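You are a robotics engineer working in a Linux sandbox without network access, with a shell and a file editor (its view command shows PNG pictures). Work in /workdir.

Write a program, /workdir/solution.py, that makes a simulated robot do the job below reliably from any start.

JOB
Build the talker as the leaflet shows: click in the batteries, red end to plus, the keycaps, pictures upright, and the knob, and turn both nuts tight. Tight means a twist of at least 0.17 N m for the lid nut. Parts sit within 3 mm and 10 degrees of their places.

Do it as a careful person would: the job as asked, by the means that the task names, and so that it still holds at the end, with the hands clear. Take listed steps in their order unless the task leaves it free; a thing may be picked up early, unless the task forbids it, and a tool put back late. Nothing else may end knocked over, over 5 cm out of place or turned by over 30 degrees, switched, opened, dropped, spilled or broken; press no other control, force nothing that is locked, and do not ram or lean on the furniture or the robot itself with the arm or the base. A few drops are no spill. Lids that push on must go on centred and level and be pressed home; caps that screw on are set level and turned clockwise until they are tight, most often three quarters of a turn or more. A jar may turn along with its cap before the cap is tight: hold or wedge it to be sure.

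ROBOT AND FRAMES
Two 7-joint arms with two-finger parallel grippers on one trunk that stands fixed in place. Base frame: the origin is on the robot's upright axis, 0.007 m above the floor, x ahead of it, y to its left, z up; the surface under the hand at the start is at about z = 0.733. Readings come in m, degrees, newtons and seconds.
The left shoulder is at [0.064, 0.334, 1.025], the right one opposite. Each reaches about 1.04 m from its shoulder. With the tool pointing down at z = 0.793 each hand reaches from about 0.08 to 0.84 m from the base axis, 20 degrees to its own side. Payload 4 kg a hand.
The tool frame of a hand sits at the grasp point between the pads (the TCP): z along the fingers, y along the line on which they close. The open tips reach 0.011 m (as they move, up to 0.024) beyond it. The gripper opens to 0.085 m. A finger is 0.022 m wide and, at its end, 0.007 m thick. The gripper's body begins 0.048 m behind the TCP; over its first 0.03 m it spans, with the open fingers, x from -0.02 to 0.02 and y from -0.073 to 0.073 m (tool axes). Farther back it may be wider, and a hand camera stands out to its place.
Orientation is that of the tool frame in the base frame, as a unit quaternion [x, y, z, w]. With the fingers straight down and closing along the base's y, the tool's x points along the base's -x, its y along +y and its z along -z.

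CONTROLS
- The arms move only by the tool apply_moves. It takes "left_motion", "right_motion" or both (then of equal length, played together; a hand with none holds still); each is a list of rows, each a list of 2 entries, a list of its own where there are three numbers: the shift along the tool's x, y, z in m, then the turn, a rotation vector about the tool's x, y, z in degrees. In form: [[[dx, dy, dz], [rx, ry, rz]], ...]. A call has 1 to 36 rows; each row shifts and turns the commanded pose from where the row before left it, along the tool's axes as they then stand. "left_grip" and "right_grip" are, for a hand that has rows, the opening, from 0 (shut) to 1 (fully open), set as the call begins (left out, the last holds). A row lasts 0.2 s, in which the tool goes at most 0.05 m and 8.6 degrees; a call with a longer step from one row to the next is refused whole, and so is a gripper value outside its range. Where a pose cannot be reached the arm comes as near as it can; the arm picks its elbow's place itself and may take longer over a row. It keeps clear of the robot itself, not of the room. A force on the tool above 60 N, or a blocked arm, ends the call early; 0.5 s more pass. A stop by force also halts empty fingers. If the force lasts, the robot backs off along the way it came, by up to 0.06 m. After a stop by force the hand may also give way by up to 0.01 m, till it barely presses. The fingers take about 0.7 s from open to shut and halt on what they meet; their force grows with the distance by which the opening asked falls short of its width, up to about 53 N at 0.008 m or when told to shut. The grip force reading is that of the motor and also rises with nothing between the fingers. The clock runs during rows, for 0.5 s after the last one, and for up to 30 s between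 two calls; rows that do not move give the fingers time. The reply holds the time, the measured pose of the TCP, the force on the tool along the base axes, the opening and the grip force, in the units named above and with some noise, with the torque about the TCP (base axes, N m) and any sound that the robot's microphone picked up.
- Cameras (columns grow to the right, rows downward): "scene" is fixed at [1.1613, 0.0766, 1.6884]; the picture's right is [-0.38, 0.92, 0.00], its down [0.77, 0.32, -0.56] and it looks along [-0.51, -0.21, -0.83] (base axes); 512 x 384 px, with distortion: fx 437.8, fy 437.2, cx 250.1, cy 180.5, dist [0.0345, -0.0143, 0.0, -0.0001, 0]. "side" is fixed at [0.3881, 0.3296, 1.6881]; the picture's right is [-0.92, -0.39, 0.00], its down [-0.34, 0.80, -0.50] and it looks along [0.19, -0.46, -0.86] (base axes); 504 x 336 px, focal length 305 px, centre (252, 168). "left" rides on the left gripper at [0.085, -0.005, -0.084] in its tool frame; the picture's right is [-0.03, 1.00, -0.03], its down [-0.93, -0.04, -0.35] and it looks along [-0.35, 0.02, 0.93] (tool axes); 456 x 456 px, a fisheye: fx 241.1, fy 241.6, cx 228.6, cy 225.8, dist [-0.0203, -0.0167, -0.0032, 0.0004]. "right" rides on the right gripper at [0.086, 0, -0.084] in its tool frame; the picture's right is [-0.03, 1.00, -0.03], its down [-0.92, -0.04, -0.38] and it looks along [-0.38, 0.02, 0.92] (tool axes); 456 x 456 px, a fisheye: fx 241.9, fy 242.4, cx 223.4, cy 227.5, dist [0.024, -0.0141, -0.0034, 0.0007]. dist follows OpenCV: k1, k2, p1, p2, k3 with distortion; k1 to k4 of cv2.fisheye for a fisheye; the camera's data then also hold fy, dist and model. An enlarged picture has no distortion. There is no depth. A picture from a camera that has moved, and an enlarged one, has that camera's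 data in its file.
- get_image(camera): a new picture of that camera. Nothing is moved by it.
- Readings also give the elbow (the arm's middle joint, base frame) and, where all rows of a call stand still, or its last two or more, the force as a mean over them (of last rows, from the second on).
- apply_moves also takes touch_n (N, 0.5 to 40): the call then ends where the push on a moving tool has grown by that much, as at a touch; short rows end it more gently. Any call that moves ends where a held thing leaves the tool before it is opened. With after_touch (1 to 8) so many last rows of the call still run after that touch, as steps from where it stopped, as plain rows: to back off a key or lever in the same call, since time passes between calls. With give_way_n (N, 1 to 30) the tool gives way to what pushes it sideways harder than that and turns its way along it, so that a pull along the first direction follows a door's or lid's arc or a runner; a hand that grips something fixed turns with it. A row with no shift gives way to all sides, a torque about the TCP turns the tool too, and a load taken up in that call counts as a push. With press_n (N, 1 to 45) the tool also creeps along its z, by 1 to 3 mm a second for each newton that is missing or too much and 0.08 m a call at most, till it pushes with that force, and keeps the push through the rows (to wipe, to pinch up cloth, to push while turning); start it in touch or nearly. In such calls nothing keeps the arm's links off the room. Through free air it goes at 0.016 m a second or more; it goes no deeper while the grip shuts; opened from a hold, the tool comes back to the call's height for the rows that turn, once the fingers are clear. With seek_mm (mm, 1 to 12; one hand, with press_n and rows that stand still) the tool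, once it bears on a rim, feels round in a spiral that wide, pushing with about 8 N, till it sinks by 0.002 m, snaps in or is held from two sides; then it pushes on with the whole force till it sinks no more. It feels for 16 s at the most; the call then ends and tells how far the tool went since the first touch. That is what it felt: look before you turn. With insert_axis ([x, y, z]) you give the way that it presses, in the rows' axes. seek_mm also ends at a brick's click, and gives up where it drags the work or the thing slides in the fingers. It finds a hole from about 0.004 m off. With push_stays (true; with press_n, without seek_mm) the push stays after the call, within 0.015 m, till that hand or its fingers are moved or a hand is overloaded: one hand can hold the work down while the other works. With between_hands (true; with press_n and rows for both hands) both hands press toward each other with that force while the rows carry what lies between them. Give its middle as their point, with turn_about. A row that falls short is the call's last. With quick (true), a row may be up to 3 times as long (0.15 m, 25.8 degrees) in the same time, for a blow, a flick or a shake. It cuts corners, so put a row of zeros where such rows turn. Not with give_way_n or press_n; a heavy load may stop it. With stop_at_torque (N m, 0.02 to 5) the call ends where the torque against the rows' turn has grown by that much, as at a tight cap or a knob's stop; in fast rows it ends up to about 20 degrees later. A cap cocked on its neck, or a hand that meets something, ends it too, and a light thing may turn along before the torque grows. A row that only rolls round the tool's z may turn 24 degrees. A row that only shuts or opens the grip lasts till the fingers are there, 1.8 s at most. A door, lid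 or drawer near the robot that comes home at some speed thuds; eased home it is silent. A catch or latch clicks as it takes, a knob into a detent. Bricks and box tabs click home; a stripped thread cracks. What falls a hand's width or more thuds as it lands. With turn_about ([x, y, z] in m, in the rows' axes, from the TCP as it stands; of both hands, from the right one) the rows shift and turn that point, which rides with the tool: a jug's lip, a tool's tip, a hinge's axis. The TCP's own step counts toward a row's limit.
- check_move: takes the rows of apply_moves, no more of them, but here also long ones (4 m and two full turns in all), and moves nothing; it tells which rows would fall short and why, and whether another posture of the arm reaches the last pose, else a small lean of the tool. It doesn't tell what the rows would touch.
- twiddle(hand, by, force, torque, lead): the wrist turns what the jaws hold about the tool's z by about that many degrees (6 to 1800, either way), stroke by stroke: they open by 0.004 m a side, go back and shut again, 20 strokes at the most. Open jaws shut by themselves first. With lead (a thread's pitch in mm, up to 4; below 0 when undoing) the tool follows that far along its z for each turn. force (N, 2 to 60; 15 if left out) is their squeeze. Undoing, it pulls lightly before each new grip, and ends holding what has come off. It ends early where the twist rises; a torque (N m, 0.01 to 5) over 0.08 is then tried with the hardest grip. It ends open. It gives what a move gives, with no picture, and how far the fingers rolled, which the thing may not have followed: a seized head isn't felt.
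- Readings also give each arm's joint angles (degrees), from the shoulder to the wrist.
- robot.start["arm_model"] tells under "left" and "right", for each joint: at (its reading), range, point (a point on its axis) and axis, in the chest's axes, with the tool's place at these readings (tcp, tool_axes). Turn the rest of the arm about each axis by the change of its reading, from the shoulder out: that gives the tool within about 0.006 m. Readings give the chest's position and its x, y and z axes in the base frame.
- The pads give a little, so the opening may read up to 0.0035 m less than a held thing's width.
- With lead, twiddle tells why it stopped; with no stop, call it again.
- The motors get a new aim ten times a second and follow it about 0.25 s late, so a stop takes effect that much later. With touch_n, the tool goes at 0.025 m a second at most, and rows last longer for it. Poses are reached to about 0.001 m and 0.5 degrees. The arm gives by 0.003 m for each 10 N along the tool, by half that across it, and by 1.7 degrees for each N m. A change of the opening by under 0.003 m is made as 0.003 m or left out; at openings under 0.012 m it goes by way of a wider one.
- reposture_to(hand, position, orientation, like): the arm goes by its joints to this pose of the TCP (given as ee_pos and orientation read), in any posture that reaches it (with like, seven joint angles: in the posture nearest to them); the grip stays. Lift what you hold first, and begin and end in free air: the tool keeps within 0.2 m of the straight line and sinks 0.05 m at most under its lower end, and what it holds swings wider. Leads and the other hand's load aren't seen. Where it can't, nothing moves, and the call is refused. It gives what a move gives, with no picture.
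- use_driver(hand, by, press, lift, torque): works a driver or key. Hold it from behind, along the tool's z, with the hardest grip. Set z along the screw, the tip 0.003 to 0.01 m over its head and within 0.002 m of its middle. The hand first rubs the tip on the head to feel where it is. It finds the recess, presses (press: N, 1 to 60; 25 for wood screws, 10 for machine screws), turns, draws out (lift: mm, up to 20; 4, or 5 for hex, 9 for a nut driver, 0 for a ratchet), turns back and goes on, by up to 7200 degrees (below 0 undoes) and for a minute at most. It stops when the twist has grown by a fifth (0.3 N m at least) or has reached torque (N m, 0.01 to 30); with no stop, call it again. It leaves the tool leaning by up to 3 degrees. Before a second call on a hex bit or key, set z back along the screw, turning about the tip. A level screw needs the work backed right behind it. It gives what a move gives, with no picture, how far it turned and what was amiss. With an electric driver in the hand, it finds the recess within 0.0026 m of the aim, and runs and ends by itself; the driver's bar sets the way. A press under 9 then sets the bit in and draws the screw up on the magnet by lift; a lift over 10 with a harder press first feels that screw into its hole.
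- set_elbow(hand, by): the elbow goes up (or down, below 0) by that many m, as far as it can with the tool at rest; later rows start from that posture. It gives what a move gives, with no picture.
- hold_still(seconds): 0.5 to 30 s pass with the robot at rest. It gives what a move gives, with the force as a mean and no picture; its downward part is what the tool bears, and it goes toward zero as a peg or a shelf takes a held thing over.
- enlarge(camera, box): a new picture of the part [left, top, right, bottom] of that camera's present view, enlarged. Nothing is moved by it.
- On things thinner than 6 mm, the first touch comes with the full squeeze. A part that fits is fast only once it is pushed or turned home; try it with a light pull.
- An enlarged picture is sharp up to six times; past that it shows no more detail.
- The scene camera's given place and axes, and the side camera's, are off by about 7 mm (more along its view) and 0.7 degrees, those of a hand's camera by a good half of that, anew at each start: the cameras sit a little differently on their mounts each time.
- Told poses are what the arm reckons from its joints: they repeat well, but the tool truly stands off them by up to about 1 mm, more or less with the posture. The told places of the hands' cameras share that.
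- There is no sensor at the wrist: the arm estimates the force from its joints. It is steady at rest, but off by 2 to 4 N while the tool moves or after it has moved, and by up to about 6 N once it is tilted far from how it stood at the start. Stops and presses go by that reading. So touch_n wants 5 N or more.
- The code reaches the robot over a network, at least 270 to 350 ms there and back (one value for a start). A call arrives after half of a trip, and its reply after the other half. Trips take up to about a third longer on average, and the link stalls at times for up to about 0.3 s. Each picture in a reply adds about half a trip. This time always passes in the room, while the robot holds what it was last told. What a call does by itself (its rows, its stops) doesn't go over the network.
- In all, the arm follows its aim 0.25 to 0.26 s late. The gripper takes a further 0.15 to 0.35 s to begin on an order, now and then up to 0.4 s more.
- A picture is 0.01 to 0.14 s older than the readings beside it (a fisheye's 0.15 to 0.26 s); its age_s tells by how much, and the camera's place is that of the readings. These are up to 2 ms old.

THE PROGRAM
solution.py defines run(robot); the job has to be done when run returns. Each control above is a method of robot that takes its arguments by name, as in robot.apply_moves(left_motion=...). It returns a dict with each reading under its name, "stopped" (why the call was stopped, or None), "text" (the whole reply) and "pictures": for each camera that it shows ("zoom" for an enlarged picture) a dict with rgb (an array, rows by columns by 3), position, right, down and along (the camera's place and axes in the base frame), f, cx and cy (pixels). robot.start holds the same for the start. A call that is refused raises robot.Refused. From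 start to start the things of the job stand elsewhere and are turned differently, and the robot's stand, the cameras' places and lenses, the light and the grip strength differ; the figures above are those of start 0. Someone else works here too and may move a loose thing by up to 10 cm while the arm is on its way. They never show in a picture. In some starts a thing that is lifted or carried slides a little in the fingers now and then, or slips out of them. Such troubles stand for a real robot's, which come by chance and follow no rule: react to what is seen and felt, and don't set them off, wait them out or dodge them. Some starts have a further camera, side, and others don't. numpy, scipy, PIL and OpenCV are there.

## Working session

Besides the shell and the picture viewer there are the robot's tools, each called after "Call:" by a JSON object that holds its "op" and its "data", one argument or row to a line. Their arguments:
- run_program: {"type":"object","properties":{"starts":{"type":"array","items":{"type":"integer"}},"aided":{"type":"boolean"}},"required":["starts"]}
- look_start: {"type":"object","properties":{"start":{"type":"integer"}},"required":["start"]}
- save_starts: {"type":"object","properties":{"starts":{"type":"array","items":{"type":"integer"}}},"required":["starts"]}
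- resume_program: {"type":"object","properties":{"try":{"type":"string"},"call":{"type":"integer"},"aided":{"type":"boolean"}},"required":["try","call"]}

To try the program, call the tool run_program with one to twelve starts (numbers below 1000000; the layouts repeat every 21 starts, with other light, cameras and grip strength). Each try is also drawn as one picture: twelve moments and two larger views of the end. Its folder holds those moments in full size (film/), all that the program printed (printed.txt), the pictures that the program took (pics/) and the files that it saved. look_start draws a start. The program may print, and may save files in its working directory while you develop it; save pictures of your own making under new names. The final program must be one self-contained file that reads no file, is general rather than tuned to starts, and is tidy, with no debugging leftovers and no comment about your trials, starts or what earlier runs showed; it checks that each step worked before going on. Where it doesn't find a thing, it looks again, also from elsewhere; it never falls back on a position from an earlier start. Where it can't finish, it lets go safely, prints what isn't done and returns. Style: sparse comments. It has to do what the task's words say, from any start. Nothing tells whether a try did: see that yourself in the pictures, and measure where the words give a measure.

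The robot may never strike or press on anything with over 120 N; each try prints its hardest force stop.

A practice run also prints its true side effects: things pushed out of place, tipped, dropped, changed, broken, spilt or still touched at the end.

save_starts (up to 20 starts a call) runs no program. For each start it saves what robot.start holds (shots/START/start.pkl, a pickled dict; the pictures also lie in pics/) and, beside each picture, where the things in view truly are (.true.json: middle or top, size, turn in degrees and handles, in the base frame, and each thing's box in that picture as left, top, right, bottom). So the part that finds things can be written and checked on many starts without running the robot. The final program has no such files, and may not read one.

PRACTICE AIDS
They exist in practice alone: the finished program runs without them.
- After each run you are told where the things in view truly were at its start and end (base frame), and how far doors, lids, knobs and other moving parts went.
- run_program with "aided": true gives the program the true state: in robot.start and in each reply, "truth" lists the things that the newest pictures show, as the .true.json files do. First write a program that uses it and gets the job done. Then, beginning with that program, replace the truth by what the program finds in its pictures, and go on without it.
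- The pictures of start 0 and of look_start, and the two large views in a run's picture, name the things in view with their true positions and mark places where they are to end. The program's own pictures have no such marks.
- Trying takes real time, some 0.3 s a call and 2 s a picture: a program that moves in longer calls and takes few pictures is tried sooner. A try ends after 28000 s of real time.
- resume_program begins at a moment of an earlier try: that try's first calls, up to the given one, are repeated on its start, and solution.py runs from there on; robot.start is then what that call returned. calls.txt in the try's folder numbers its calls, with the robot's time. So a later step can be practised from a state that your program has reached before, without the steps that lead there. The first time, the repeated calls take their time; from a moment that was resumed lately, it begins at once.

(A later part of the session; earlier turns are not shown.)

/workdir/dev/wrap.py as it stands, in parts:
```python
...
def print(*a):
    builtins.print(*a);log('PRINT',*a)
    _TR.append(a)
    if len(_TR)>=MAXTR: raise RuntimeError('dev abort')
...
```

View /tmp/m.png

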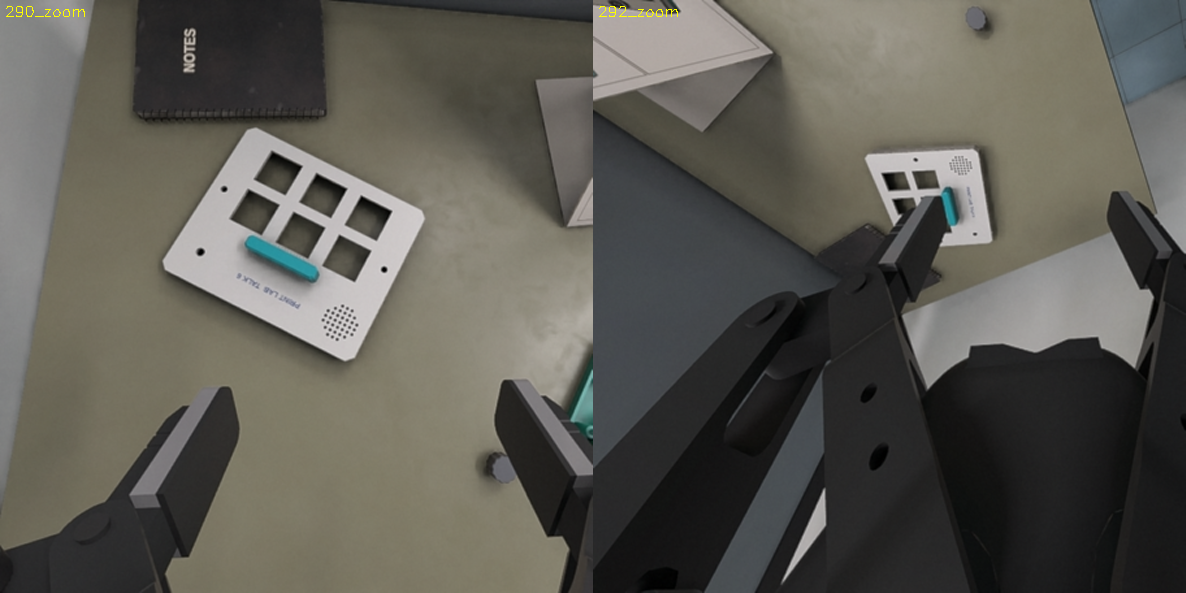

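Call:
{"op": "run_program", "data": {
  "starts": [136,137,138,139,140,141,142,143]
}}

```text
start 136: the program ran to its end; ended at 1388 s after 536 calls; force stops 0; side effects: none; picture: runs/098_start136/film.png
truly, at the start (base frame, m): talker case middle [0.724, 0.096, 0.769], turned -77.0 degrees; speaker middle [0.764, -0.145, 0.758], turned -119.0 degrees; switch board middle [0.771, -0.319, 0.757], turned -95.0 degrees; talker lid middle [0.765, 0.442, 0.767], turned 8.0 degrees; battery middle [0.55, 0.123, 0.755], turned -117.0 degrees; battery middle [0.658, -0.185, 0.755], turned 162.0 degrees; more keycap middle [0.471, 0.527, 0.756], turned 44.0 degrees; drink keycap middle [0.867, -0.077, 0.756], turned -52.0 degrees; eat keycap middle [0.583, -0.204, 0.756], turned 66.0 degrees; yes keycap middle [0.6, -0.336, 0.756], turned 14.0 degrees; no keycap middle [0.53, 0.339, 0.756], turned 49.0 degrees; help keycap middle [0.596, 0.26, 0.756], turned -111.0 degrees; lid nut middle [0.54, -0.155, 0.754], turned 117.0 degrees; lid nut middle [0.509, -0.048, 0.754], turned -122.0 degrees; volume knob middle [0.573, 0.001, 0.756], turned -110.0 degrees; battery rest middle [0.598, -0.078, 0.751], turned -87.0 degrees
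truly, at the end (base frame, m): talker case middle [0.684, 0.126, 0.769], turned -78.0 degrees; speaker middle [0.724, 0.216, 0.764], turned -118.0 degrees; switch board middle [0.655, 0.12, 0.769], turned -78.0 degrees; talker lid middle [0.685, 0.126, 0.78], turned -78.0 degrees; battery middle [0.735, 0.165, 0.765], turned -77.0 degrees; battery middle [0.747, 0.11, 0.765], turned -77.0 degrees; more keycap middle [0.668, 0.178, 0.78], turned -77.0 degrees; drink keycap middle [0.679, 0.125, 0.78], turned -77.0 degrees; eat keycap middle [0.691, 0.073, 0.78], turned -79.0 degrees; yes keycap middle [0.619, 0.168, 0.78], turned -78.0 degrees; no keycap middle [0.631, 0.115, 0.78], turned -78.0 degrees; help keycap middle [0.642, 0.062, 0.78], turned -79.0 degrees; lid nut middle [0.693, 0.032, 0.786], turned 53.0 degrees; lid nut middle [0.653, 0.215, 0.786], turned -129.0 degrees; volume knob middle [0.758, 0.06, 0.79], turned -108.0 degrees; battery rest middle [0.598, -0.078, 0.751], turned -87.0 degrees
Trying again: the battery is not where it was expected
The talker is built.

start 137: the program ran to its end; ended at 1323 s after 495 calls; force stops 0; side effects: none; picture: runs/098_start137/film.png
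truly, at the start (base frame, m): talker case middle [0.708, -0.071, 0.763], turned -90.0 degrees; speaker middle [0.84, -0.136, 0.752], turned -94.0 degrees; switch board middle [0.76, -0.471, 0.752], turned -159.0 degrees; talker lid middle [0.867, 0.31, 0.761], turned 71.0 degrees; battery middle [0.632, -0.214, 0.749], turned -173.0 degrees; battery middle [0.696, -0.244, 0.749], turned 15.0 degrees; more keycap middle [0.707, 0.367, 0.75], turned -5.0 degrees; drink keycap middle [0.479, -0.475, 0.75], turned -23.0 degrees; eat keycap middle [0.668, 0.182, 0.75], turned -102.0 degrees; yes keycap middle [0.618, -0.376, 0.75], turned 28.0 degrees; no keycap middle [0.542, -0.112, 0.75], turned -62.0 degrees; help keycap middle [0.538, -0.344, 0.75], turned -91.0 degrees; lid nut middle [0.684, -0.386, 0.748], turned -145.0 degrees; lid nut middle [0.519, -0.406, 0.748], turned 173.0 degrees; volume knob middle [0.749, 0.159, 0.751], turned 97.0 degrees; battery rest middle [0.546, -0.2, 0.746], turned -86.0 degrees
truly, at the end (base frame, m): talker case middle [0.647, -0.038, 0.763], turned -68.0 degrees; speaker middle [0.671, 0.058, 0.758], turned -29.0 degrees; switch board middle [0.62, -0.049, 0.763], turned -67.0 degrees; talker lid middle [0.647, -0.038, 0.774], turned -67.0 degrees; battery middle [0.712, -0.042, 0.759], turned -68.0 degrees; battery middle [0.69, 0.009, 0.759], turned -67.0 degrees; more keycap middle [0.622, 0.01, 0.774], turned -68.0 degrees; drink keycap middle [0.643, -0.04, 0.774], turned -67.0 degrees; eat keycap middle [0.663, -0.089, 0.774], turned -67.0 degrees; yes keycap middle [0.576, -0.009, 0.774], turned -68.0 degrees; no keycap middle [0.596, -0.059, 0.774], turned -68.0 degrees; help keycap middle [0.617, -0.109,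 0.774], turned -68.0 degrees; lid nut middle [0.6, 0.045, 0.781], turned 178.0 degrees; lid nut middle [0.672, -0.129, 0.781], turned 126.0 degrees; volume knob middle [0.731, -0.09, 0.784], turned 82.0 degrees; battery rest middle [0.546, -0.2, 0.746], turned -86.0 degrees
The talker is built.

start 138: the program ran to its end; ended at 1297 s after 492 calls; force stops 0; side effects: none; picture: runs/098_start138/film.png
truly, at the start (base frame, m): talker case middle [0.691, -0.031, 0.76], turned -100.0 degrees; speaker middle [0.657, -0.293, 0.749], turned -24.0 degrees; switch board middle [0.924, -0.343, 0.748], turned 161.0 degrees; talker lid middle [0.716, 0.286, 0.758], turned -88.0 degrees; battery middle [0.783, -0.196, 0.746], turned 55.0 degrees; battery middle [0.592, -0.403, 0.746], turned 96.0 degrees; more keycap middle [0.512, 0.317, 0.747], turned 84.0 degrees; drink keycap middle [0.521, -0.178, 0.747], turned 12.0 degrees; eat keycap middle [0.561, 0.024, 0.747], turned -94.0 degrees; yes keycap middle [0.563, -0.33, 0.747], turned 152.0 degrees; no keycap middle [0.562, 0.159, 0.747], turned 80.0 degrees; help keycap middle [0.535, -0.053, 0.747], turned -153.0 degrees; lid nut middle [0.721, -0.24, 0.745], turned -115.0 degrees; lid nut middle [0.758, -0.476, 0.745], turned -84.0 degrees; volume knob middle [0.693, 0.431, 0.747], turned 115.0 degrees; battery rest middle [0.617, -0.202, 0.743], turned -71.0 degrees
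truly, at the end (base frame, m): talker case middle [0.688, -0.035, 0.76], turned -101.0 degrees; speaker middle [0.76, 0.032, 0.755], turned 17.0 degrees; switch board middle [0.659, -0.029, 0.76], turned -101.0 degrees; talker lid middle [0.689, -0.035, 0.771], turned -101.0 degrees; battery middle [0.74, -0.074, 0.756], turned -101.0 degrees; battery middle [0.75, -0.019, 0.756], turned -101.0 degrees; more keycap middle [0.694, 0.019, 0.771], turned -100.0 degrees; drink keycap middle [0.683, -0.034, 0.771], turned -100.0 degrees; eat keycap middle [0.673, -0.087, 0.771], turned -101.0 degrees; yes keycap middle [0.645, 0.028, 0.771], turned -100.0 degrees; no keycap middle [0.634, -0.025, 0.771], turned -100.0 degrees; help keycap middle [0.624, -0.078, 0.771], turned -101.0 degrees; lid nut middle [0.659, -0.125, 0.778], turned -36.0 degrees; lid nut middle [0.694, 0.06, 0.778], turned -95.0 degrees; volume knob middle [0.73, -0.124, 0.781], turned 49.0 degrees; battery rest middle [0.617, -0.202, 0.743], turned -71.0 degrees
The talker is built.

start 139: the program ran to its end; ended at 1233 s after 476 calls; force stops 0; side effects: none; picture: runs/098_start139/film.png
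truly, at the start (base frame, m): talker case middle [0.683, -0.252, 0.763], turned -113.0 degrees; speaker middle [0.479, -0.265, 0.752], turned -109.0 degrees; switch board middle [0.637, -0.498, 0.751], turned -92.0 degrees; talker lid middle [0.764, 0.048, 0.76], turned 166.0 degrees; battery middle [0.8, -0.387, 0.748], turned 60.0 degrees; battery middle [0.542, -0.227, 0.748], turned -6.0 degrees; more keycap middle [0.521, -0.515, 0.749], turned -75.0 degrees; drink keycap middle [0.566, -0.021, 0.749], turned -159.0 degrees; eat keycap middle [0.608, 0.235, 0.749], turned -46.0 degrees; yes keycap middle [0.535, -0.587, 0.749], turned -106.0 degrees; no keycap middle [0.519, -0.124, 0.749], turned 38.0 degrees; help keycap middle [0.637, -0.064, 0.749], turned -116.0 degrees; lid nut middle [0.675, -0.687, 0.747], turned 53.0 degrees; lid nut middle [0.404, -0.505, 0.747], turned -139.0 degrees; volume knob middle [0.461, -0.482, 0.75], turned -151.0 degrees; battery rest middle [0.491, -0.346, 0.745], turned 91.0 degrees
truly, at the end (base frame, m): talker case middle [0.679, -0.253, 0.763], turned -114.0 degrees; speaker middle [0.764, -0.204, 0.758], turned -74.0 degrees; switch board middle [0.652, -0.241, 0.763], turned -114.0 degrees; talker lid middle [0.679, -0.253, 0.774], turned -114.0 degrees; battery middle [0.72, -0.303, 0.758], turned -114.0 degrees; battery middle [0.743, -0.251, 0.758], turned -114.0 degrees; more keycap middle [0.696, -0.202, 0.773], turned -114.0 degrees; drink keycap middle [0.674, -0.251, 0.773], turned -114.0 degrees; eat keycap middle [0.652, -0.3, 0.773], turned -114.0 degrees; yes keycap middle [0.651, -0.181, 0.773], turned -114.0 degrees; no keycap middle [0.629, -0.231, 0.773], turned -114.0 degrees; help keycap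 middle [0.607, -0.28, 0.773], turned -114.0 degrees; lid nut middle [0.63, -0.334, 0.78], turned -12.0 degrees; lid nut middle [0.706, -0.162, 0.78], turned -28.0 degrees; volume knob middle [0.7, -0.349, 0.784], turned -115.0 degrees; battery rest middle [0.491, -0.346, 0.745], turned 91.0 degrees
The talker is built.

start 140: the program ran to its end; ended at 1296 s after 502 calls; force stops 0; side effects: none; picture: runs/098_start140/film.png
truly, at the start (base frame, m): talker case middle [0.702, -0.175, 0.756], turned -98.0 degrees; speaker middle [0.562, -0.565, 0.745], turned 107.0 degrees; switch board middle [0.837, -0.492, 0.745], turned -174.0 degrees; talker lid middle [0.719, 0.149, 0.754], turned 170.0 degrees; battery middle [0.459, -0.565, 0.742], turned 145.0 degrees; battery middle [0.529, -0.098, 0.742], turned 23.0 degrees; more keycap middle [0.71, -0.001, 0.743], turned 89.0 degrees; drink keycap middle [0.524, -0.437, 0.743], turned 65.0 degrees; eat keycap middle [0.71, 0.357, 0.743], turned 9.0 degrees; yes keycap middle [0.511, -0.209, 0.743], turned -12.0 degrees; no keycap middle [0.584, -0.028, 0.743], turned 124.0 degrees; help keycap middle [0.711, -0.369, 0.743], turned -13.0 degrees; lid nut middle [0.81, -0.293, 0.741], turned -153.0 degrees; lid nut middle [0.467, -0.507, 0.741], turned 77.0 degrees; volume knob middle [0.6, -0.449, 0.744], turned -39.0 degrees; battery rest middle [0.508, -0.319, 0.739], turned -109.0 degrees
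truly, at the end (base frame, m): talker case middle [0.697, -0.18, 0.756], turned -100.0 degrees; speaker middle [0.767, -0.111, 0.751], turned 179.0 degrees; switch board middle [0.667, -0.174, 0.756], turned -100.0 degrees; talker lid middle [0.697, -0.179, 0.767], turned -100.0 degrees; battery middle [0.749, -0.218, 0.752], turned -99.0 degrees; battery middle [0.759, -0.163, 0.752], turned -100.0 degrees; more keycap middle [0.701, -0.125, 0.767], turned -100.0 degrees; drink keycap middle [0.692, -0.178, 0.767], turned -100.0 degrees; eat keycap middle [0.683, -0.232, 0.767], turned -100.0 degrees; yes keycap middle [0.652, -0.117, 0.767], turned -99.0 degrees; no keycap middle [0.643, -0.17, 0.767], turned -100.0 degrees; help keycap middle [0.633, -0.223, 0.767], turned -99.0 degrees; lid nut middle [0.67, -0.27, 0.774], turned 111.0 degrees; lid nut middle [0.701, -0.085, 0.774], turned -157.0 degrees; volume knob middle [0.741, -0.268, 0.777], turned -39.0 degrees; battery rest middle [0.508, -0.319, 0.739], turned -109.0 degrees
The talker is built.

start 141: the program ran to its end; ended at 1266 s after 483 calls; force stops 0; side effects: none; picture: runs/098_start141/film.png
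truly, at the start (base frame, m): talker case middle [0.626, 0.175, 0.761], turned 171.0 degrees; speaker middle [0.529, 0.349, 0.75], turned 91.0 degrees; switch board middle [0.772, -0.06, 0.749], turned -58.0 degrees; talker lid middle [0.684, 0.446, 0.759], turned -81.0 degrees; battery middle [0.667, -0.319, 0.747], turned -32.0 degrees; battery middle [0.808, 0.134, 0.747], turned -36.0 degrees; more keycap middle [0.446, 0.472, 0.748], turned 168.0 degrees; drink keycap middle [0.752, -0.23, 0.748], turned 12.0 degrees; eat keycap middle [0.823, -0.345, 0.748], turned -154.0 degrees; yes keycap middle [0.58, -0.214, 0.748], turned 116.0 degrees; no keycap middle [0.513, 0.672, 0.748], turned 121.0 degrees; help keycap middle [0.644, -0.139, 0.748], turned 4.0 degrees; lid nut middle [0.573, -0.153, 0.746], turned 133.0 degrees; lid nut middle [0.828, -0.183, 0.746], turned -101.0 degrees; volume knob middle [0.552, 0.423, 0.748], turned -90.0 degrees; battery rest middle [0.577, 0.01, 0.744], turned -60.0 degrees
truly, at the end (base frame, m): talker case middle [0.622, 0.174, 0.761], turned 170.0 degrees; speaker middle [0.691, 0.103, 0.756], turned 79.0 degrees; switch board middle [0.627, 0.203, 0.761], turned 170.0 degrees; talker lid middle [0.622, 0.174, 0.772], turned 170.0 degrees; battery middle [0.639, 0.112, 0.757], turned 170.0 degrees; battery middle [0.584, 0.121, 0.757], turned 170.0 degrees; more keycap middle [0.676, 0.169, 0.772], turned 170.0 degrees; drink keycap middle [0.622, 0.178, 0.772], turned 170.0 degrees; eat keycap middle [0.569, 0.187, 0.772], turned 171.0 degrees; yes keycap middle [0.684, 0.219, 0.772], turned 171.0 degrees; no keycap middle [0.631, 0.228, 0.772], turned 170.0 degrees; help keycap middle [0.578, 0.237, 0.772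], turned 170.0 degrees; lid nut middle [0.717, 0.17, 0.779], turned 174.0 degrees; lid nut middle [0.531, 0.201, 0.779], turned -49.0 degrees; volume knob middle [0.533, 0.13, 0.782], turned -101.0 degrees; battery rest middle [0.577, 0.01, 0.744], turned -60.0 degrees
The talker is built.

start 142: the program ran to its end; ended at 1440 s after 540 calls; force stops 0; side effects: none; picture: runs/098_start142/film.png
truly, at the start (base frame, m): talker case middle [0.678, -0.185, 0.754], turned -85.0 degrees; speaker middle [0.559, -0.564, 0.743], turned -71.0 degrees; switch board middle [0.853, -0.517, 0.742], turned -41.0 degrees; talker lid middle [0.776, 0.065, 0.752], turned -118.0 degrees; battery middle [0.543, -0.151, 0.74], turned 28.0 degrees; battery middle [0.528, -0.225, 0.74], turned -11.0 degrees; more keycap middle [0.703, -0.355, 0.741], turned -7.0 degrees; drink keycap middle [0.814, -0.203, 0.741], turned -55.0 degrees; eat keycap middle [0.661, -0.475, 0.741], turned 174.0 degrees; yes keycap middle [0.555, 0.284, 0.741], turned -94.0 degrees; no keycap middle [0.572, -0.024, 0.741], turned -90.0 degrees; help keycap middle [0.739, -0.445, 0.741], turned 75.0 degrees; lid nut middle [0.773, -0.321, 0.739], turned 25.0 degrees; lid nut middle [0.621, 0.086, 0.739], turned -6.0 degrees; volume knob middle [0.593, 0.197, 0.741], turned -119.0 degrees; battery rest middle [0.54, -0.312, 0.737], turned -48.0 degrees
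truly, at the end (base frame, m): talker case middle [0.67, -0.188, 0.754], turned -89.0 degrees; speaker middle [0.727, -0.108, 0.749], turned 6.0 degrees; switch board middle [0.64, -0.188, 0.754], turned -89.0 degrees; talker lid middle [0.67, -0.188, 0.765], turned -89.0 degrees; battery middle [0.728, -0.216, 0.75], turned -90.0 degrees; battery middle [0.728, -0.16, 0.75], turned -89.0 degrees; more keycap middle [0.664, -0.134, 0.765], turned -89.0 degrees; drink keycap middle [0.665, -0.188, 0.765], turned -89.0 degrees; eat keycap middle [0.666, -0.242, 0.765], turned -90.0 degrees; yes keycap middle [0.614, -0.134, 0.765], turned -90.0 degrees; no keycap middle [0.615, -0.188, 0.765], turned -89.0 degrees; help keycap middle [0.616, -0.242, 0.765], turned -89.0 degrees; lid nut middle [0.659, -0.282, 0.772], turned -16.0 degrees; lid nut middle [0.657, -0.094, 0.772], turned -104.0 degrees; volume knob middle [0.729, -0.267, 0.775], turned -179.0 degrees; battery rest middle [0.54, -0.312, 0.737], turned -48.0 degrees
Trying again: the knob slipped out of the fingers
The talker is built.

start 143: the program ran to its end; ended at 1397 s after 518 calls; force stops 0; side effects: none; picture: runs/098_start143/film.png
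truly, at the start (base frame, m): talker case middle [0.722, 0.18, 0.754], turned -69.0 degrees; speaker middle [0.849, -0.026, 0.743], turned -17.0 degrees; switch board middle [0.884, -0.196, 0.742], turned -72.0 degrees; talker lid middle [0.631, 0.437, 0.752], turned 4.0 degrees; battery middle [0.58, 0.053, 0.74], turned -70.0 degrees; battery middle [0.658, -0.141, 0.74], turned 74.0 degrees; more keycap middle [0.631, 0.627, 0.741], turned -123.0 degrees; drink keycap middle [0.642, -0.248, 0.741], turned 1.0 degrees; eat keycap middle [0.541, 0.125, 0.741], turned -58.0 degrees; yes keycap middle [0.716, -0.068, 0.741], turned -145.0 degrees; no keycap middle [0.482, 0.546, 0.741], turned -174.0 degrees; help keycap middle [0.666, -0.362, 0.741], turned 20.0 degrees; lid nut middle [0.737, -0.24, 0.739], turned 103.0 degrees; lid nut middle [0.797, -0.03, 0.739], turned 170.0 degrees; volume knob middle [0.581, 0.212, 0.741], turned -178.0 degrees; battery rest middle [0.629, -0.054, 0.736], turned -82.0 degrees
truly, at the end (base frame, m): talker case middle [0.707, 0.211, 0.754], turned -70.0 degrees; speaker middle [0.735, 0.305, 0.749], turned -68.0 degrees; switch board middle [0.679, 0.201, 0.754], turned -71.0 degrees; talker lid middle [0.707, 0.211, 0.765], turned -70.0 degrees; battery middle [0.752, 0.256, 0.75], turned -70.0 degrees; battery middle [0.771, 0.203, 0.75], turned -71.0 degrees; more keycap middle [0.685, 0.26, 0.765], turned -70.0 degrees; drink keycap middle [0.703, 0.21, 0.765], turned -70.0 degrees; eat keycap middle [0.721, 0.159, 0.765], turned -71.0 degrees; yes keycap middle [0.638, 0.244, 0.765], turned -70.0 degrees; no keycap middle [0.655, 0.193, 0.765], turned -71.0 degrees; help keycap middle [0.673, 0.142, 0.765],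 turned -71.0 degrees; lid nut middle [0.664, 0.296, 0.771], turned 112.0 degrees; lid nut middle [0.727, 0.119, 0.771], turned 157.0 degrees; volume knob middle [0.788, 0.155, 0.775], turned 169.0 degrees; battery rest middle [0.629, -0.054, 0.736], turned -82.0 degrees
The talker is built.
```

Call:
{"op": "run_program", "data": {
  "starts": [144,146,147,148,149,150]
}}

```text
start 144: the program ran to its end; ended at 1343 s after 514 calls; force stops 0; side effects: none; picture: runs/099_start144/film.png
truly, at the start (base frame, m): talker case middle [0.715, -0.212, 0.759], turned -117.0 degrees; speaker middle [0.8, -0.415, 0.748], turned -101.0 degrees; switch board middle [0.804, -0.561, 0.747], turned -48.0 degrees; talker lid middle [0.752, 0.037, 0.756], turned -31.0 degrees; battery middle [0.575, -0.125, 0.744], turned 6.0 degrees; battery middle [0.522, -0.465, 0.744], turned 47.0 degrees; more keycap middle [0.552, 0.042, 0.745], turned 87.0 degrees; drink keycap middle [0.628, -0.621, 0.745], turned 14.0 degrees; eat keycap middle [0.526, -0.045, 0.745], turned -101.0 degrees; yes keycap middle [0.721, 0.208, 0.745], turned 1.0 degrees; no keycap middle [0.516, -0.248, 0.745], turned 5.0 degrees; help keycap middle [0.729, -0.389, 0.745], turned -156.0 degrees; lid nut middle [0.57, 0.116, 0.743], turned -149.0 degrees; lid nut middle [0.468, -0.558, 0.743], turned -153.0 degrees; volume knob middle [0.597, -0.475, 0.746], turned -39.0 degrees; battery rest middle [0.57, -0.378, 0.741], turned -62.0 degrees
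truly, at the end (base frame, m): talker case middle [0.692, -0.214, 0.759], turned -118.0 degrees; speaker middle [0.78, -0.171, 0.754], turned -54.0 degrees; switch board middle [0.665, -0.2, 0.759], turned -118.0 degrees; talker lid middle [0.691, -0.214, 0.769], turned -118.0 degrees; battery middle [0.73, -0.267, 0.754], turned -118.0 degrees; battery middle [0.756, -0.217, 0.754], turned -118.0 degrees; more keycap middle [0.713, -0.165, 0.769], turned -118.0 degrees; drink keycap middle [0.687, -0.212, 0.769], turned -119.0 degrees; eat keycap middle [0.662, -0.26, 0.769], turned -118.0 degrees; yes keycap middle [0.669, -0.141, 0.769], turned -118.0 degrees; no keycap middle [0.643, -0.189, 0.769], turned -118.0 degrees; help keycap middle [0.618, -0.236, 0.769], turned -119.0 degrees; lid nut middle [0.637, -0.292, 0.776], turned -97.0 degrees; lid nut middle [0.725, -0.126, 0.776], turned -29.0 degrees; volume knob middle [0.706, -0.312, 0.779], turned -26.0 degrees; battery rest middle [0.57, -0.378, 0.741], turned -62.0 degrees
The talker is built.

start 146: the program ran to its end; ended at 1403 s after 561 calls; force stops 0; side effects: none; picture: runs/099_start146/film.png
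truly, at the start (base frame, m): talker case middle [0.771, -0.061, 0.753], turned 169.0 degrees; speaker middle [0.621, -0.017, 0.742], turned 86.0 degrees; switch board middle [0.806, -0.411, 0.741], turned 4.0 degrees; talker lid middle [0.768, 0.265, 0.751], turned -97.0 degrees; battery middle [0.662, -0.185, 0.739], turned 55.0 degrees; battery middle [0.645, -0.532, 0.739], turned -22.0 degrees; more keycap middle [0.729, -0.21, 0.74], turned -29.0 degrees; drink keycap middle [0.628, -0.358, 0.74], turned -38.0 degrees; eat keycap middle [0.601, 0.175, 0.74], turned -139.0 degrees; yes keycap middle [0.56, -0.288, 0.74], turned -142.0 degrees; no keycap middle [0.569, -0.036, 0.74], turned -156.0 degrees; help keycap middle [0.563, -0.125, 0.74], turned 37.0 degrees; lid nut middle [0.665, -0.261, 0.738], turned -79.0 degrees; lid nut middle [0.575, 0.114, 0.738], turned -159.0 degrees; volume knob middle [0.643, 0.372, 0.74], turned -129.0 degrees; battery rest middle [0.599, -0.209, 0.736], turned -88.0 degrees
truly, at the end (base frame, m): talker case middle [0.651, 0.12, 0.753], turned -179.0 degrees; speaker middle [0.731, 0.063, 0.748], turned 89.0 degrees; switch board middle [0.65, 0.15, 0.753], turned -179.0 degrees; talker lid middle [0.651, 0.121, 0.764], turned -179.0 degrees; battery middle [0.679, 0.063, 0.749], turned -179.0 degrees; battery middle [0.623, 0.062, 0.749], turned -179.0 degrees; more keycap middle [0.705, 0.126, 0.764], turned -179.0 degrees; drink keycap middle [0.651, 0.125, 0.764], turned -178.0 degrees; eat keycap middle [0.597, 0.124, 0.764], turned -179.0 degrees; yes keycap middle [0.704, 0.176, 0.764], turned -179.0 degrees; no keycap middle [0.65, 0.175, 0.764], turned -179.0 degrees; help keycap middle [0.596, 0.174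, 0.764], turned -178.0 degrees; lid nut middle [0.557, 0.131, 0.771], turned -69.0 degrees; lid nut middle [0.745, 0.133, 0.771], turned -113.0 degrees; volume knob middle [0.572, 0.061, 0.774], turned -147.0 degrees; battery rest middle [0.599, -0.209, 0.736], turned -88.0 degrees
The talker is built.

start 147: the program ran to its end; ended at 1365 s after 522 calls; force stops 0; side effects: none; picture: runs/099_start147/film.png
truly, at the start (base frame, m): talker case middle [0.677, -0.195, 0.755], turned -108.0 degrees; speaker middle [0.821, -0.253, 0.744], turned 25.0 degrees; switch board middle [0.802, -0.57, 0.743], turned 164.0 degrees; talker lid middle [0.757, 0.046, 0.752], turned -113.0 degrees; battery middle [0.472, -0.594, 0.74], turned -32.0 degrees; battery middle [0.44, -0.451, 0.74], turned -73.0 degrees; more keycap middle [0.595, -0.458, 0.741], turned 34.0 degrees; drink keycap middle [0.601, -0.643, 0.741], turned -3.0 degrees; eat keycap middle [0.622, 0.123, 0.741], turned -138.0 degrees; yes keycap middle [0.567, -0.557, 0.741], turned 134.0 degrees; no keycap middle [0.531, -0.074, 0.741], turned -60.0 degrees; help keycap middle [0.613, 0.295, 0.741], turned 82.0 degrees; lid nut middle [0.521, -0.163, 0.739], turned -37.0 degrees; lid nut middle [0.765, -0.367, 0.739], turned 1.0 degrees; volume knob middle [0.427, -0.547, 0.742], turned -79.0 degrees; battery rest middle [0.49, -0.366, 0.737], turned -86.0 degrees
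truly, at the end (base frame, m): talker case middle [0.675, -0.196, 0.755], turned -110.0 degrees; speaker middle [0.756, -0.141, 0.75], turned 49.0 degrees; switch board middle [0.647, -0.186, 0.755], turned -110.0 degrees; talker lid middle [0.676, -0.196, 0.765], turned -110.0 degrees; battery middle [0.72, -0.243, 0.75], turned -111.0 degrees; battery middle [0.739, -0.19, 0.75], turned -109.0 degrees; more keycap middle [0.689, -0.144, 0.765], turned -109.0 degrees; drink keycap middle [0.671, -0.194, 0.765], turned -110.0 degrees; eat keycap middle [0.653, -0.245, 0.765], turned -109.0 degrees; yes keycap middle [0.642, -0.127, 0.765], turned -109.0 degrees; no keycap middle [0.624, -0.178, 0.765], turned -110.0 degrees; help keycap middle [0.606, -0.228, 0.765], turned -110.0 degrees; lid nut middle [0.632, -0.28, 0.772], turned -138.0 degrees; lid nut middle [0.696, -0.103, 0.772], turned 39.0 degrees; volume knob middle [0.703, -0.291, 0.775], turned -51.0 degrees; battery rest middle [0.49, -0.366, 0.737], turned -86.0 degrees
The talker is built.

start 148: the program ran to its end; ended at 1438 s after 578 calls; force stops 0; side effects: none; picture: runs/099_start148/film.png
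truly, at the start (base frame, m): talker case middle [0.663, 0.004, 0.77], turned -164.0 degrees; speaker middle [0.533, -0.306, 0.759], turned 58.0 degrees; switch board middle [0.732, -0.217, 0.758], turned 98.0 degrees; talker lid middle [0.766, 0.247, 0.768], turned -92.0 degrees; battery middle [0.866, -0.039, 0.756], turned 91.0 degrees; battery middle [0.617, -0.179, 0.756], turned 12.0 degrees; more keycap middle [0.875, -0.273, 0.757], turned 20.0 degrees; drink keycap middle [0.73, -0.498, 0.757], turned -102.0 degrees; eat keycap middle [0.711, -0.382, 0.757], turned -84.0 degrees; yes keycap middle [0.639, -0.339, 0.757], turned -80.0 degrees; no keycap middle [0.609, 0.348, 0.757], turned 83.0 degrees; help keycap middle [0.822, 0.012, 0.757], turned 15.0 degrees; lid nut middle [0.532, -0.359, 0.755], turned 75.0 degrees; lid nut middle [0.602, 0.226, 0.755], turned -143.0 degrees; volume knob middle [0.625, 0.436, 0.757], turned 29.0 degrees; battery rest middle [0.572, -0.231, 0.753], turned -102.0 degrees
truly, at the end (base frame, m): talker case middle [0.662, 0.058, 0.77], turned -142.0 degrees; speaker middle [0.76, 0.062, 0.765], turned 94.0 degrees; switch board middle [0.644, 0.082, 0.77], turned -142.0 degrees; talker lid middle [0.663, 0.059, 0.781], turned -141.0 degrees; battery middle [0.72, 0.03, 0.766], turned -141.0 degrees; battery middle [0.676, -0.005, 0.766], turned -141.0 degrees; more keycap middle [0.702, 0.096, 0.781], turned -142.0 degrees; drink keycap middle [0.659, 0.063, 0.781], turned -141.0 degrees; eat keycap middle [0.617, 0.029, 0.781], turned -142.0 degrees; yes keycap middle [0.671, 0.136, 0.781], turned -141.0 degrees; no keycap middle [0.628, 0.102, 0.781], turned -141.0 degrees; help keycap middle [0.586, 0.068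, 0.781], turned -141.0 degrees; lid nut middle [0.581, 0.009, 0.788], turned 155.0 degrees; lid nut middle [0.729, 0.126, 0.788], turned -76.0 degrees; volume knob middle [0.636, -0.037, 0.791], turned 4.0 degrees; battery rest middle [0.572, -0.231, 0.753], turned -102.0 degrees
Trying again: the battery slipped out of the fingers
The talker is built.

start 149: the program ran to its end; ended at 807 s after 452 calls; force stops 0; side effects: none; picture: runs/099_start149/film.png
truly, at the start (base frame, m): 
truly, at the end (base frame, m): 
Trying again: the battery slipped out of the fingers
Trying again: the battery slipped out of the fingers
Trying again: the fingers met something above the battery
Trying again: the fingers met something above the battery
Trying again: the fingers missed the battery
Trying again: the fingers missed the battery
Trying again: the fingers missed the battery
Trying again: the fingers missed the battery
Trying again: something lies where the battery was to be set down
Trying again: the battery slipped out of the fingers
Giving up: ten tries did not do it. Not fitted: battery, battery, speaker, board, more keycap, drink keycap, eat keycap, yes keycap, no keycap, help keycap, lid, nut, nut, knob.

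start 150: the program ran to its end; ended at 1513 s after 585 calls; force stops 0; side effects: none; picture: runs/099_start150/film.png
truly, at the start (base frame, m): 
truly, at the end (base frame, m): 
The talker is built.
```

```bash
cd /workdir; cat > dev/seq.py <<'E'
# usage: seq.py RUN first count -> close pictures of a run, without the scans
import glob,json,sys,numpy as np,cv2
F=sorted([f for f in glob.glob(f'/workdir/runs/{sys.argv[1]}/pics/*.png') if '/000_' not in f],key=lambda s:int(s.split('/')[-1].split('_')[0]))
K=[];skip=0
for i,f in enumerate(F[2:]):
    if 'zoom' not in f: skip=12
    elif skip: skip-=1
    else: K.append(f)
K=K[10:];print(len(K));a,n=map(int,sys.argv[2:4]);T=[];S=260
for f in K[a:a+n]:
    t=cv2.resize(cv2.imread(f),(S,S));cv2.putText(t,f.split('/')[-1][:3],(4,16),0,.5,(0,255,255),1);T.append(t)
T+=[0*T[0]]*(-len(T)%6)
cv2.imwrite('/tmp/m.png',np.vstack([np.hstack(T[i:i+6]) for i in range(0,len(T),6)]))
E
python3 dev/seq.py 099_start149 0 36
```

```text
31
```

View /tmp/m.png

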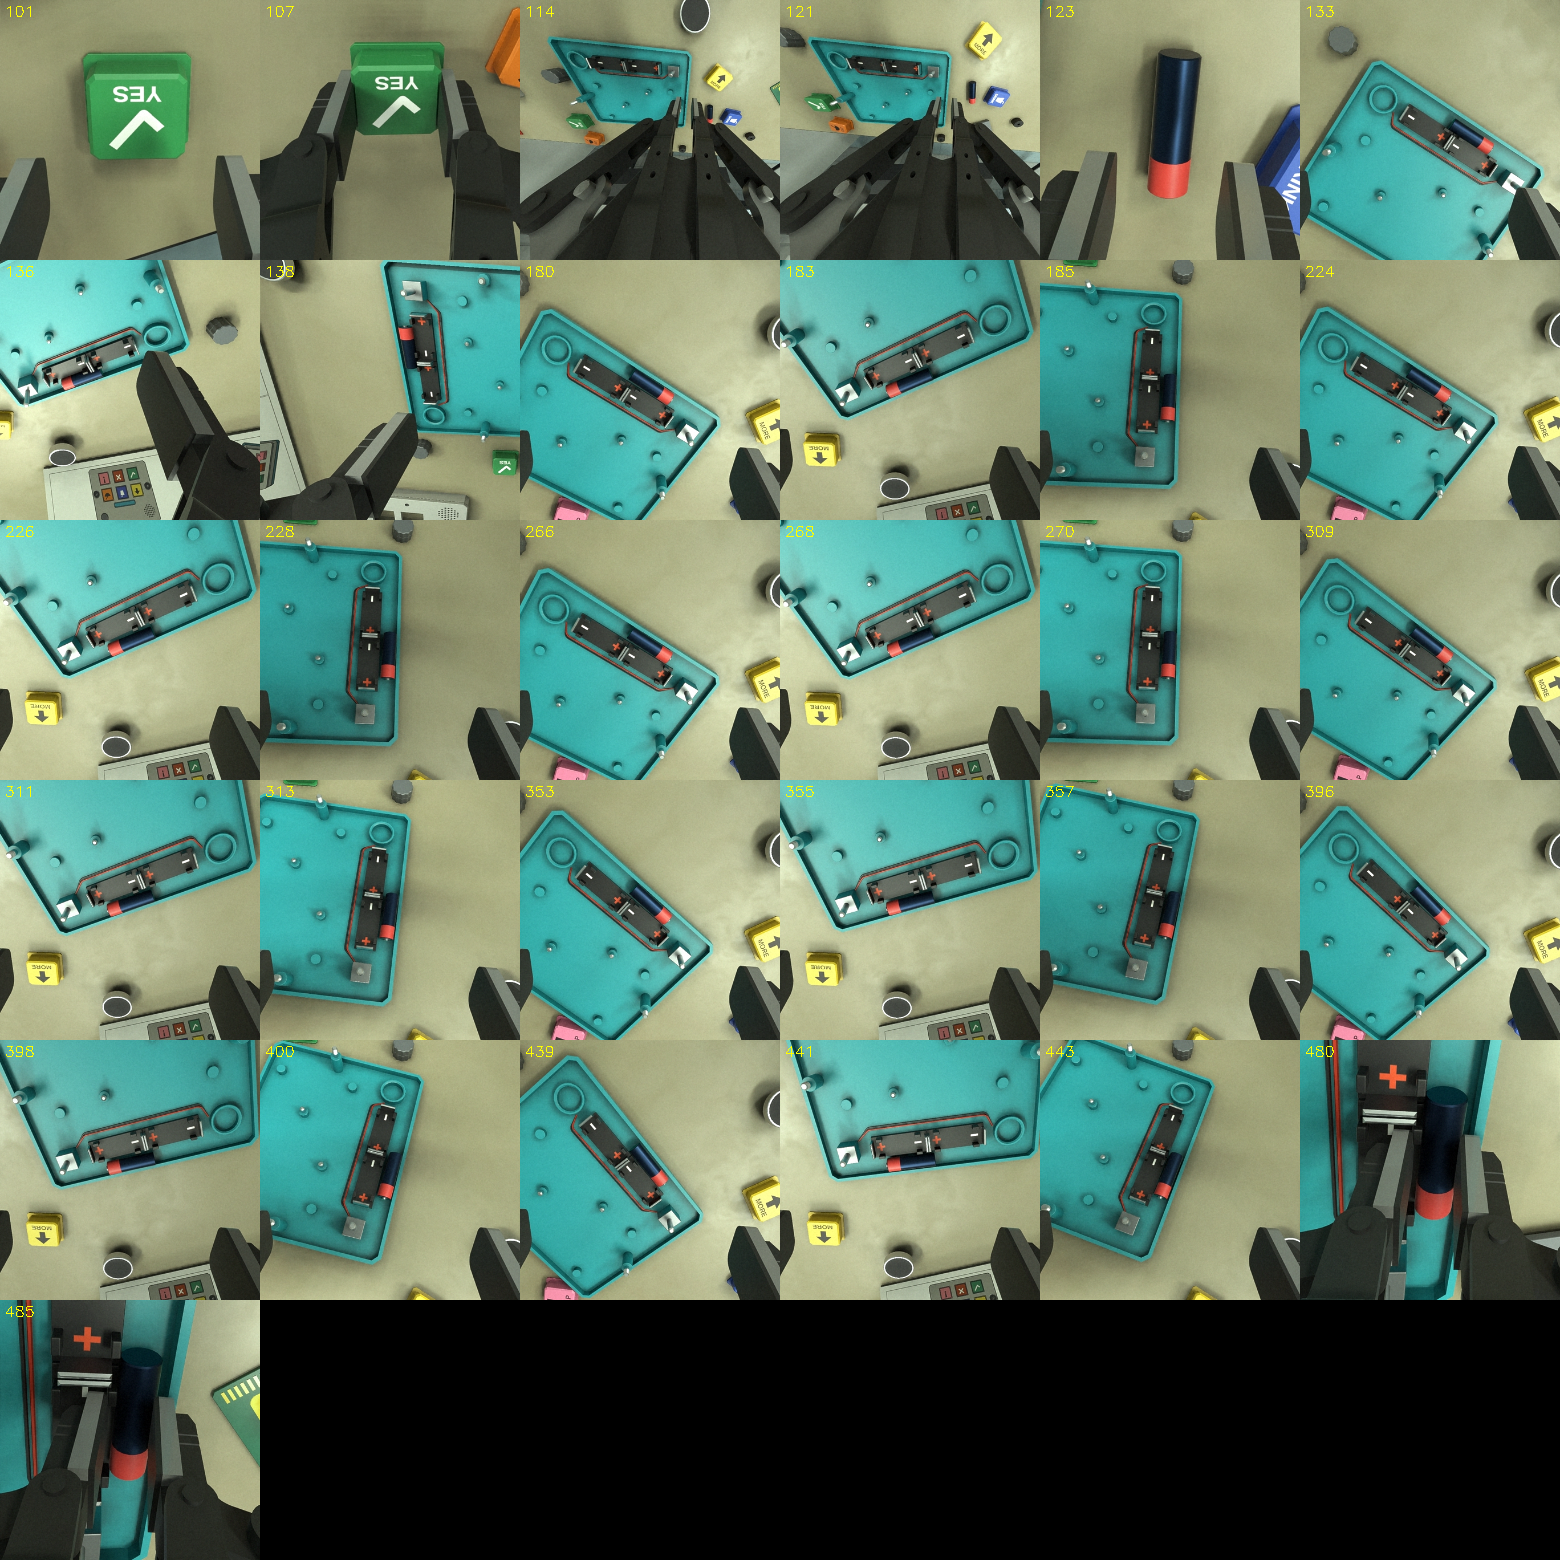

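```bash
cd /workdir; sed -n 50,135p src/20_shapes.py; grep -n "reposture\|get_image" runs/099_start149/calls.txt | head -12 | tr '\n' ';'; echo; sed -n 100,122p runs/099_start149/calls.txt | tr '\n' ';'; python3 - <<'E'
import cv2,numpy as np
cv2.imwrite('/tmp/m.png',np.hstack([cv2.imread(f'/workdir/runs/099_start{s}/film.png')[600:,50:590] for s in (149,150)]))
E
```

```text
        block(0, side * (depth - thickness) / 2, width, thickness, 0, top))]


class Shape:
    """Edges to look for; marks are those that tell the part and its turn at a glance."""

    doubt = 0.0  # how much more readily than usual it fits other things

    def __init__(self, size, face, marks, edges, solids, period=360):
        self.size, self.face, self.solids, self.period = size, face, solids, period
        self.round, self.big = period < 90, size[0] > 100
        self.radius = size[0] / 2 if self.round else np.hypot(*size) / 2
        self.footprint = corners(block(0, 0, *size, 0, 0))[::2]
        self.marks, self.edges = np.vstack(marks), np.vstack([*marks, *edges])
        self.tops = np.vstack([lattice((*low[:2], high[2]), high, 6) for low, high in solids])
        self.bounds = bounds_of(solids)
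        self.rest = -self.bounds[0, 2]
        self.stride = 4.0 if self.big else self.radius / 16 + 0.1
        self.turns = [0] if self.round else np.arange(0, period, 4 if self.big else 9)

    def middle(self, pose):
        return moved(pose, self.face * UP)

    def laid_flat(self, pose):
        return flat(*self.middle(pose) - self.face * UP, yaw_of(pose))

    def seen_from(self, eye, coarse=False):
        edges = self.marks if coarse else self.edges
        return edges[~hidden(edges[:, :3], eye, self.solids)]

    def joined(self, other, pose):
        """This shape with another one built into it."""
        some = slice(None, 0 if other.round else None, 1 if other.big else 5)
        return Shape(self.size, pose[2, 3] + other.face if other.big else self.face,
                     [self.marks, placed(pose, other.marks[some])],
                     [self.edges[len(self.marks):], placed(pose, other.edges[len(other.marks):][some])],
                     self.solids + [box + pose[:3, 3] for box in other.solids])


class Cell(Shape):
    """A battery along x, red end ahead; its outline depends on the point of view."""

    def __init__(self):
        super().__init__((50.5, 14.2), 0.0, [np.zeros((0, 7))], [],
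                         [block(0, 0, 49.7, 14.2, -3, 3), block(0, 0, 49.7, 7, -7.1, 7.1)])

    def seen_from(self, eye, coarse=False):
        middle = np.arctan2(eye[2], eye[1])
        half = np.arccos(self.rest / max(np.hypot(eye[1], eye[2]), 8))
        rows = []
        for angle in (middle - half, middle + half):
            y, z = 6.73 * np.cos(angle), 6.73 * np.sin(angle)
            rows += [(x, y, z, 1, 0, 0, 0) for x in np.arange(-23, 23, 2.0)]
        arcs = [(10.35, 7.1, 0.75, 1), (23.0, 7.1, 0.75, 0)]
        arcs.append((-24.85, 6.45, 1.8, 0) if eye[0] < -45 else (-24.5, 7.1, 0.75, 0))
        if eye[0] > 45:
            arcs.append((24.85, 2.6, 1.9, 0))
        for x, radius, span, shade in arcs:
            for angle in middle + np.linspace(-span, span, 18) * half:
                c, s = np.cos(angle), np.sin(angle)
                rows.append((x, radius * c, radius * s, 0, -s, c, shade))
        return np.array(rows)


class Toppled(Shape):
    """A part that has tipped over about y, with the point pivot of its axis over the origin. On its way
    back up it next rests at the angle goal. Barrels are its round sections: size, bottom and top."""

    def __init__(self, angle, pivot, edges, boxes=(), barrels=(), goal=10, doubt=0.06):
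        self.boxes, self.barrels, self.goal, self.doubt = boxes, barrels, goal, doubt
        period = 360 if angle < 180 else 0 if barrels else 90
        self.rims = np.vstack([*edges, *(circle(0, 0, size, z, 48) for size, *ends in barrels for z in ends)])
        turn = turned(y=angle) @ flat(z=-pivot)
        self.turn = raised(turn, -placed(turn, self.rims)[:, 2].min())
        edges = placed(self.turn, self.rims)
        box = bounds_of([edges[:, :3]])
        super().__init__(2 * abs(box).max(0)[:2], box[1, 2] / 2, [edges], [], [box], period)

    def seen_from(self, eye, coarse=False):
        eye, edges = moved(inv(self.turn), eye), [self.rims]
        for (size, bottom, top), side in itertools.product(self.barrels, (-1, 1)):
            angle = bearing(eye) + side * np.degrees(np.arccos(min(size / 2 / norm(eye[:2]), 1)))
            outline = [(size / 2, 0, z, 0, 0, 1, 0) for z in np.arange(bottom + 1, top - 0.5)]
            edges.append(placed(flat(yaw=angle), np.array(outline)))
        edges = np.vstack(edges)
        out = hidden(edges[:, :3], eye, self.boxes)
1:1 0.2 s get_image;2:2 0.7 s get_image;3:3 10.0 s reposture_to;4:4 19.3 s reposture_to;26:26 96.4 s get_image;41:41 109.4 s get_image;56:56 152.5 s get_image;71:71 165.7 s get_image;119:119 270.2 s get_image;134:134 283.2 s get_image;162:162 344.3 s get_image;177:177 357.6 s get_image;
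100 215.9 s apply_moves;101 217.3 s apply_moves;102 217.7 s enlarge;103 220.2 s apply_moves;104 220.5 s enlarge;105 223.4 s apply_moves;106 225.2 s apply_moves;107 226.3 s apply_moves;108 229.3 s apply_moves;109 230.4 s apply_moves;110 231.8 s apply_moves;111 233.2 s apply_moves;112 236.6 s apply_moves;113 236.9 s enlarge;114 241.6 s apply_moves;115 241.9 s enlarge;116 249.5 s apply_moves;117 249.8 s enlarge;118 269.9 s apply_moves;119 270.2 s get_image;120 270.7 s enlarge;121 271.2 s enlarge;122 271.8 s enlarge;
```

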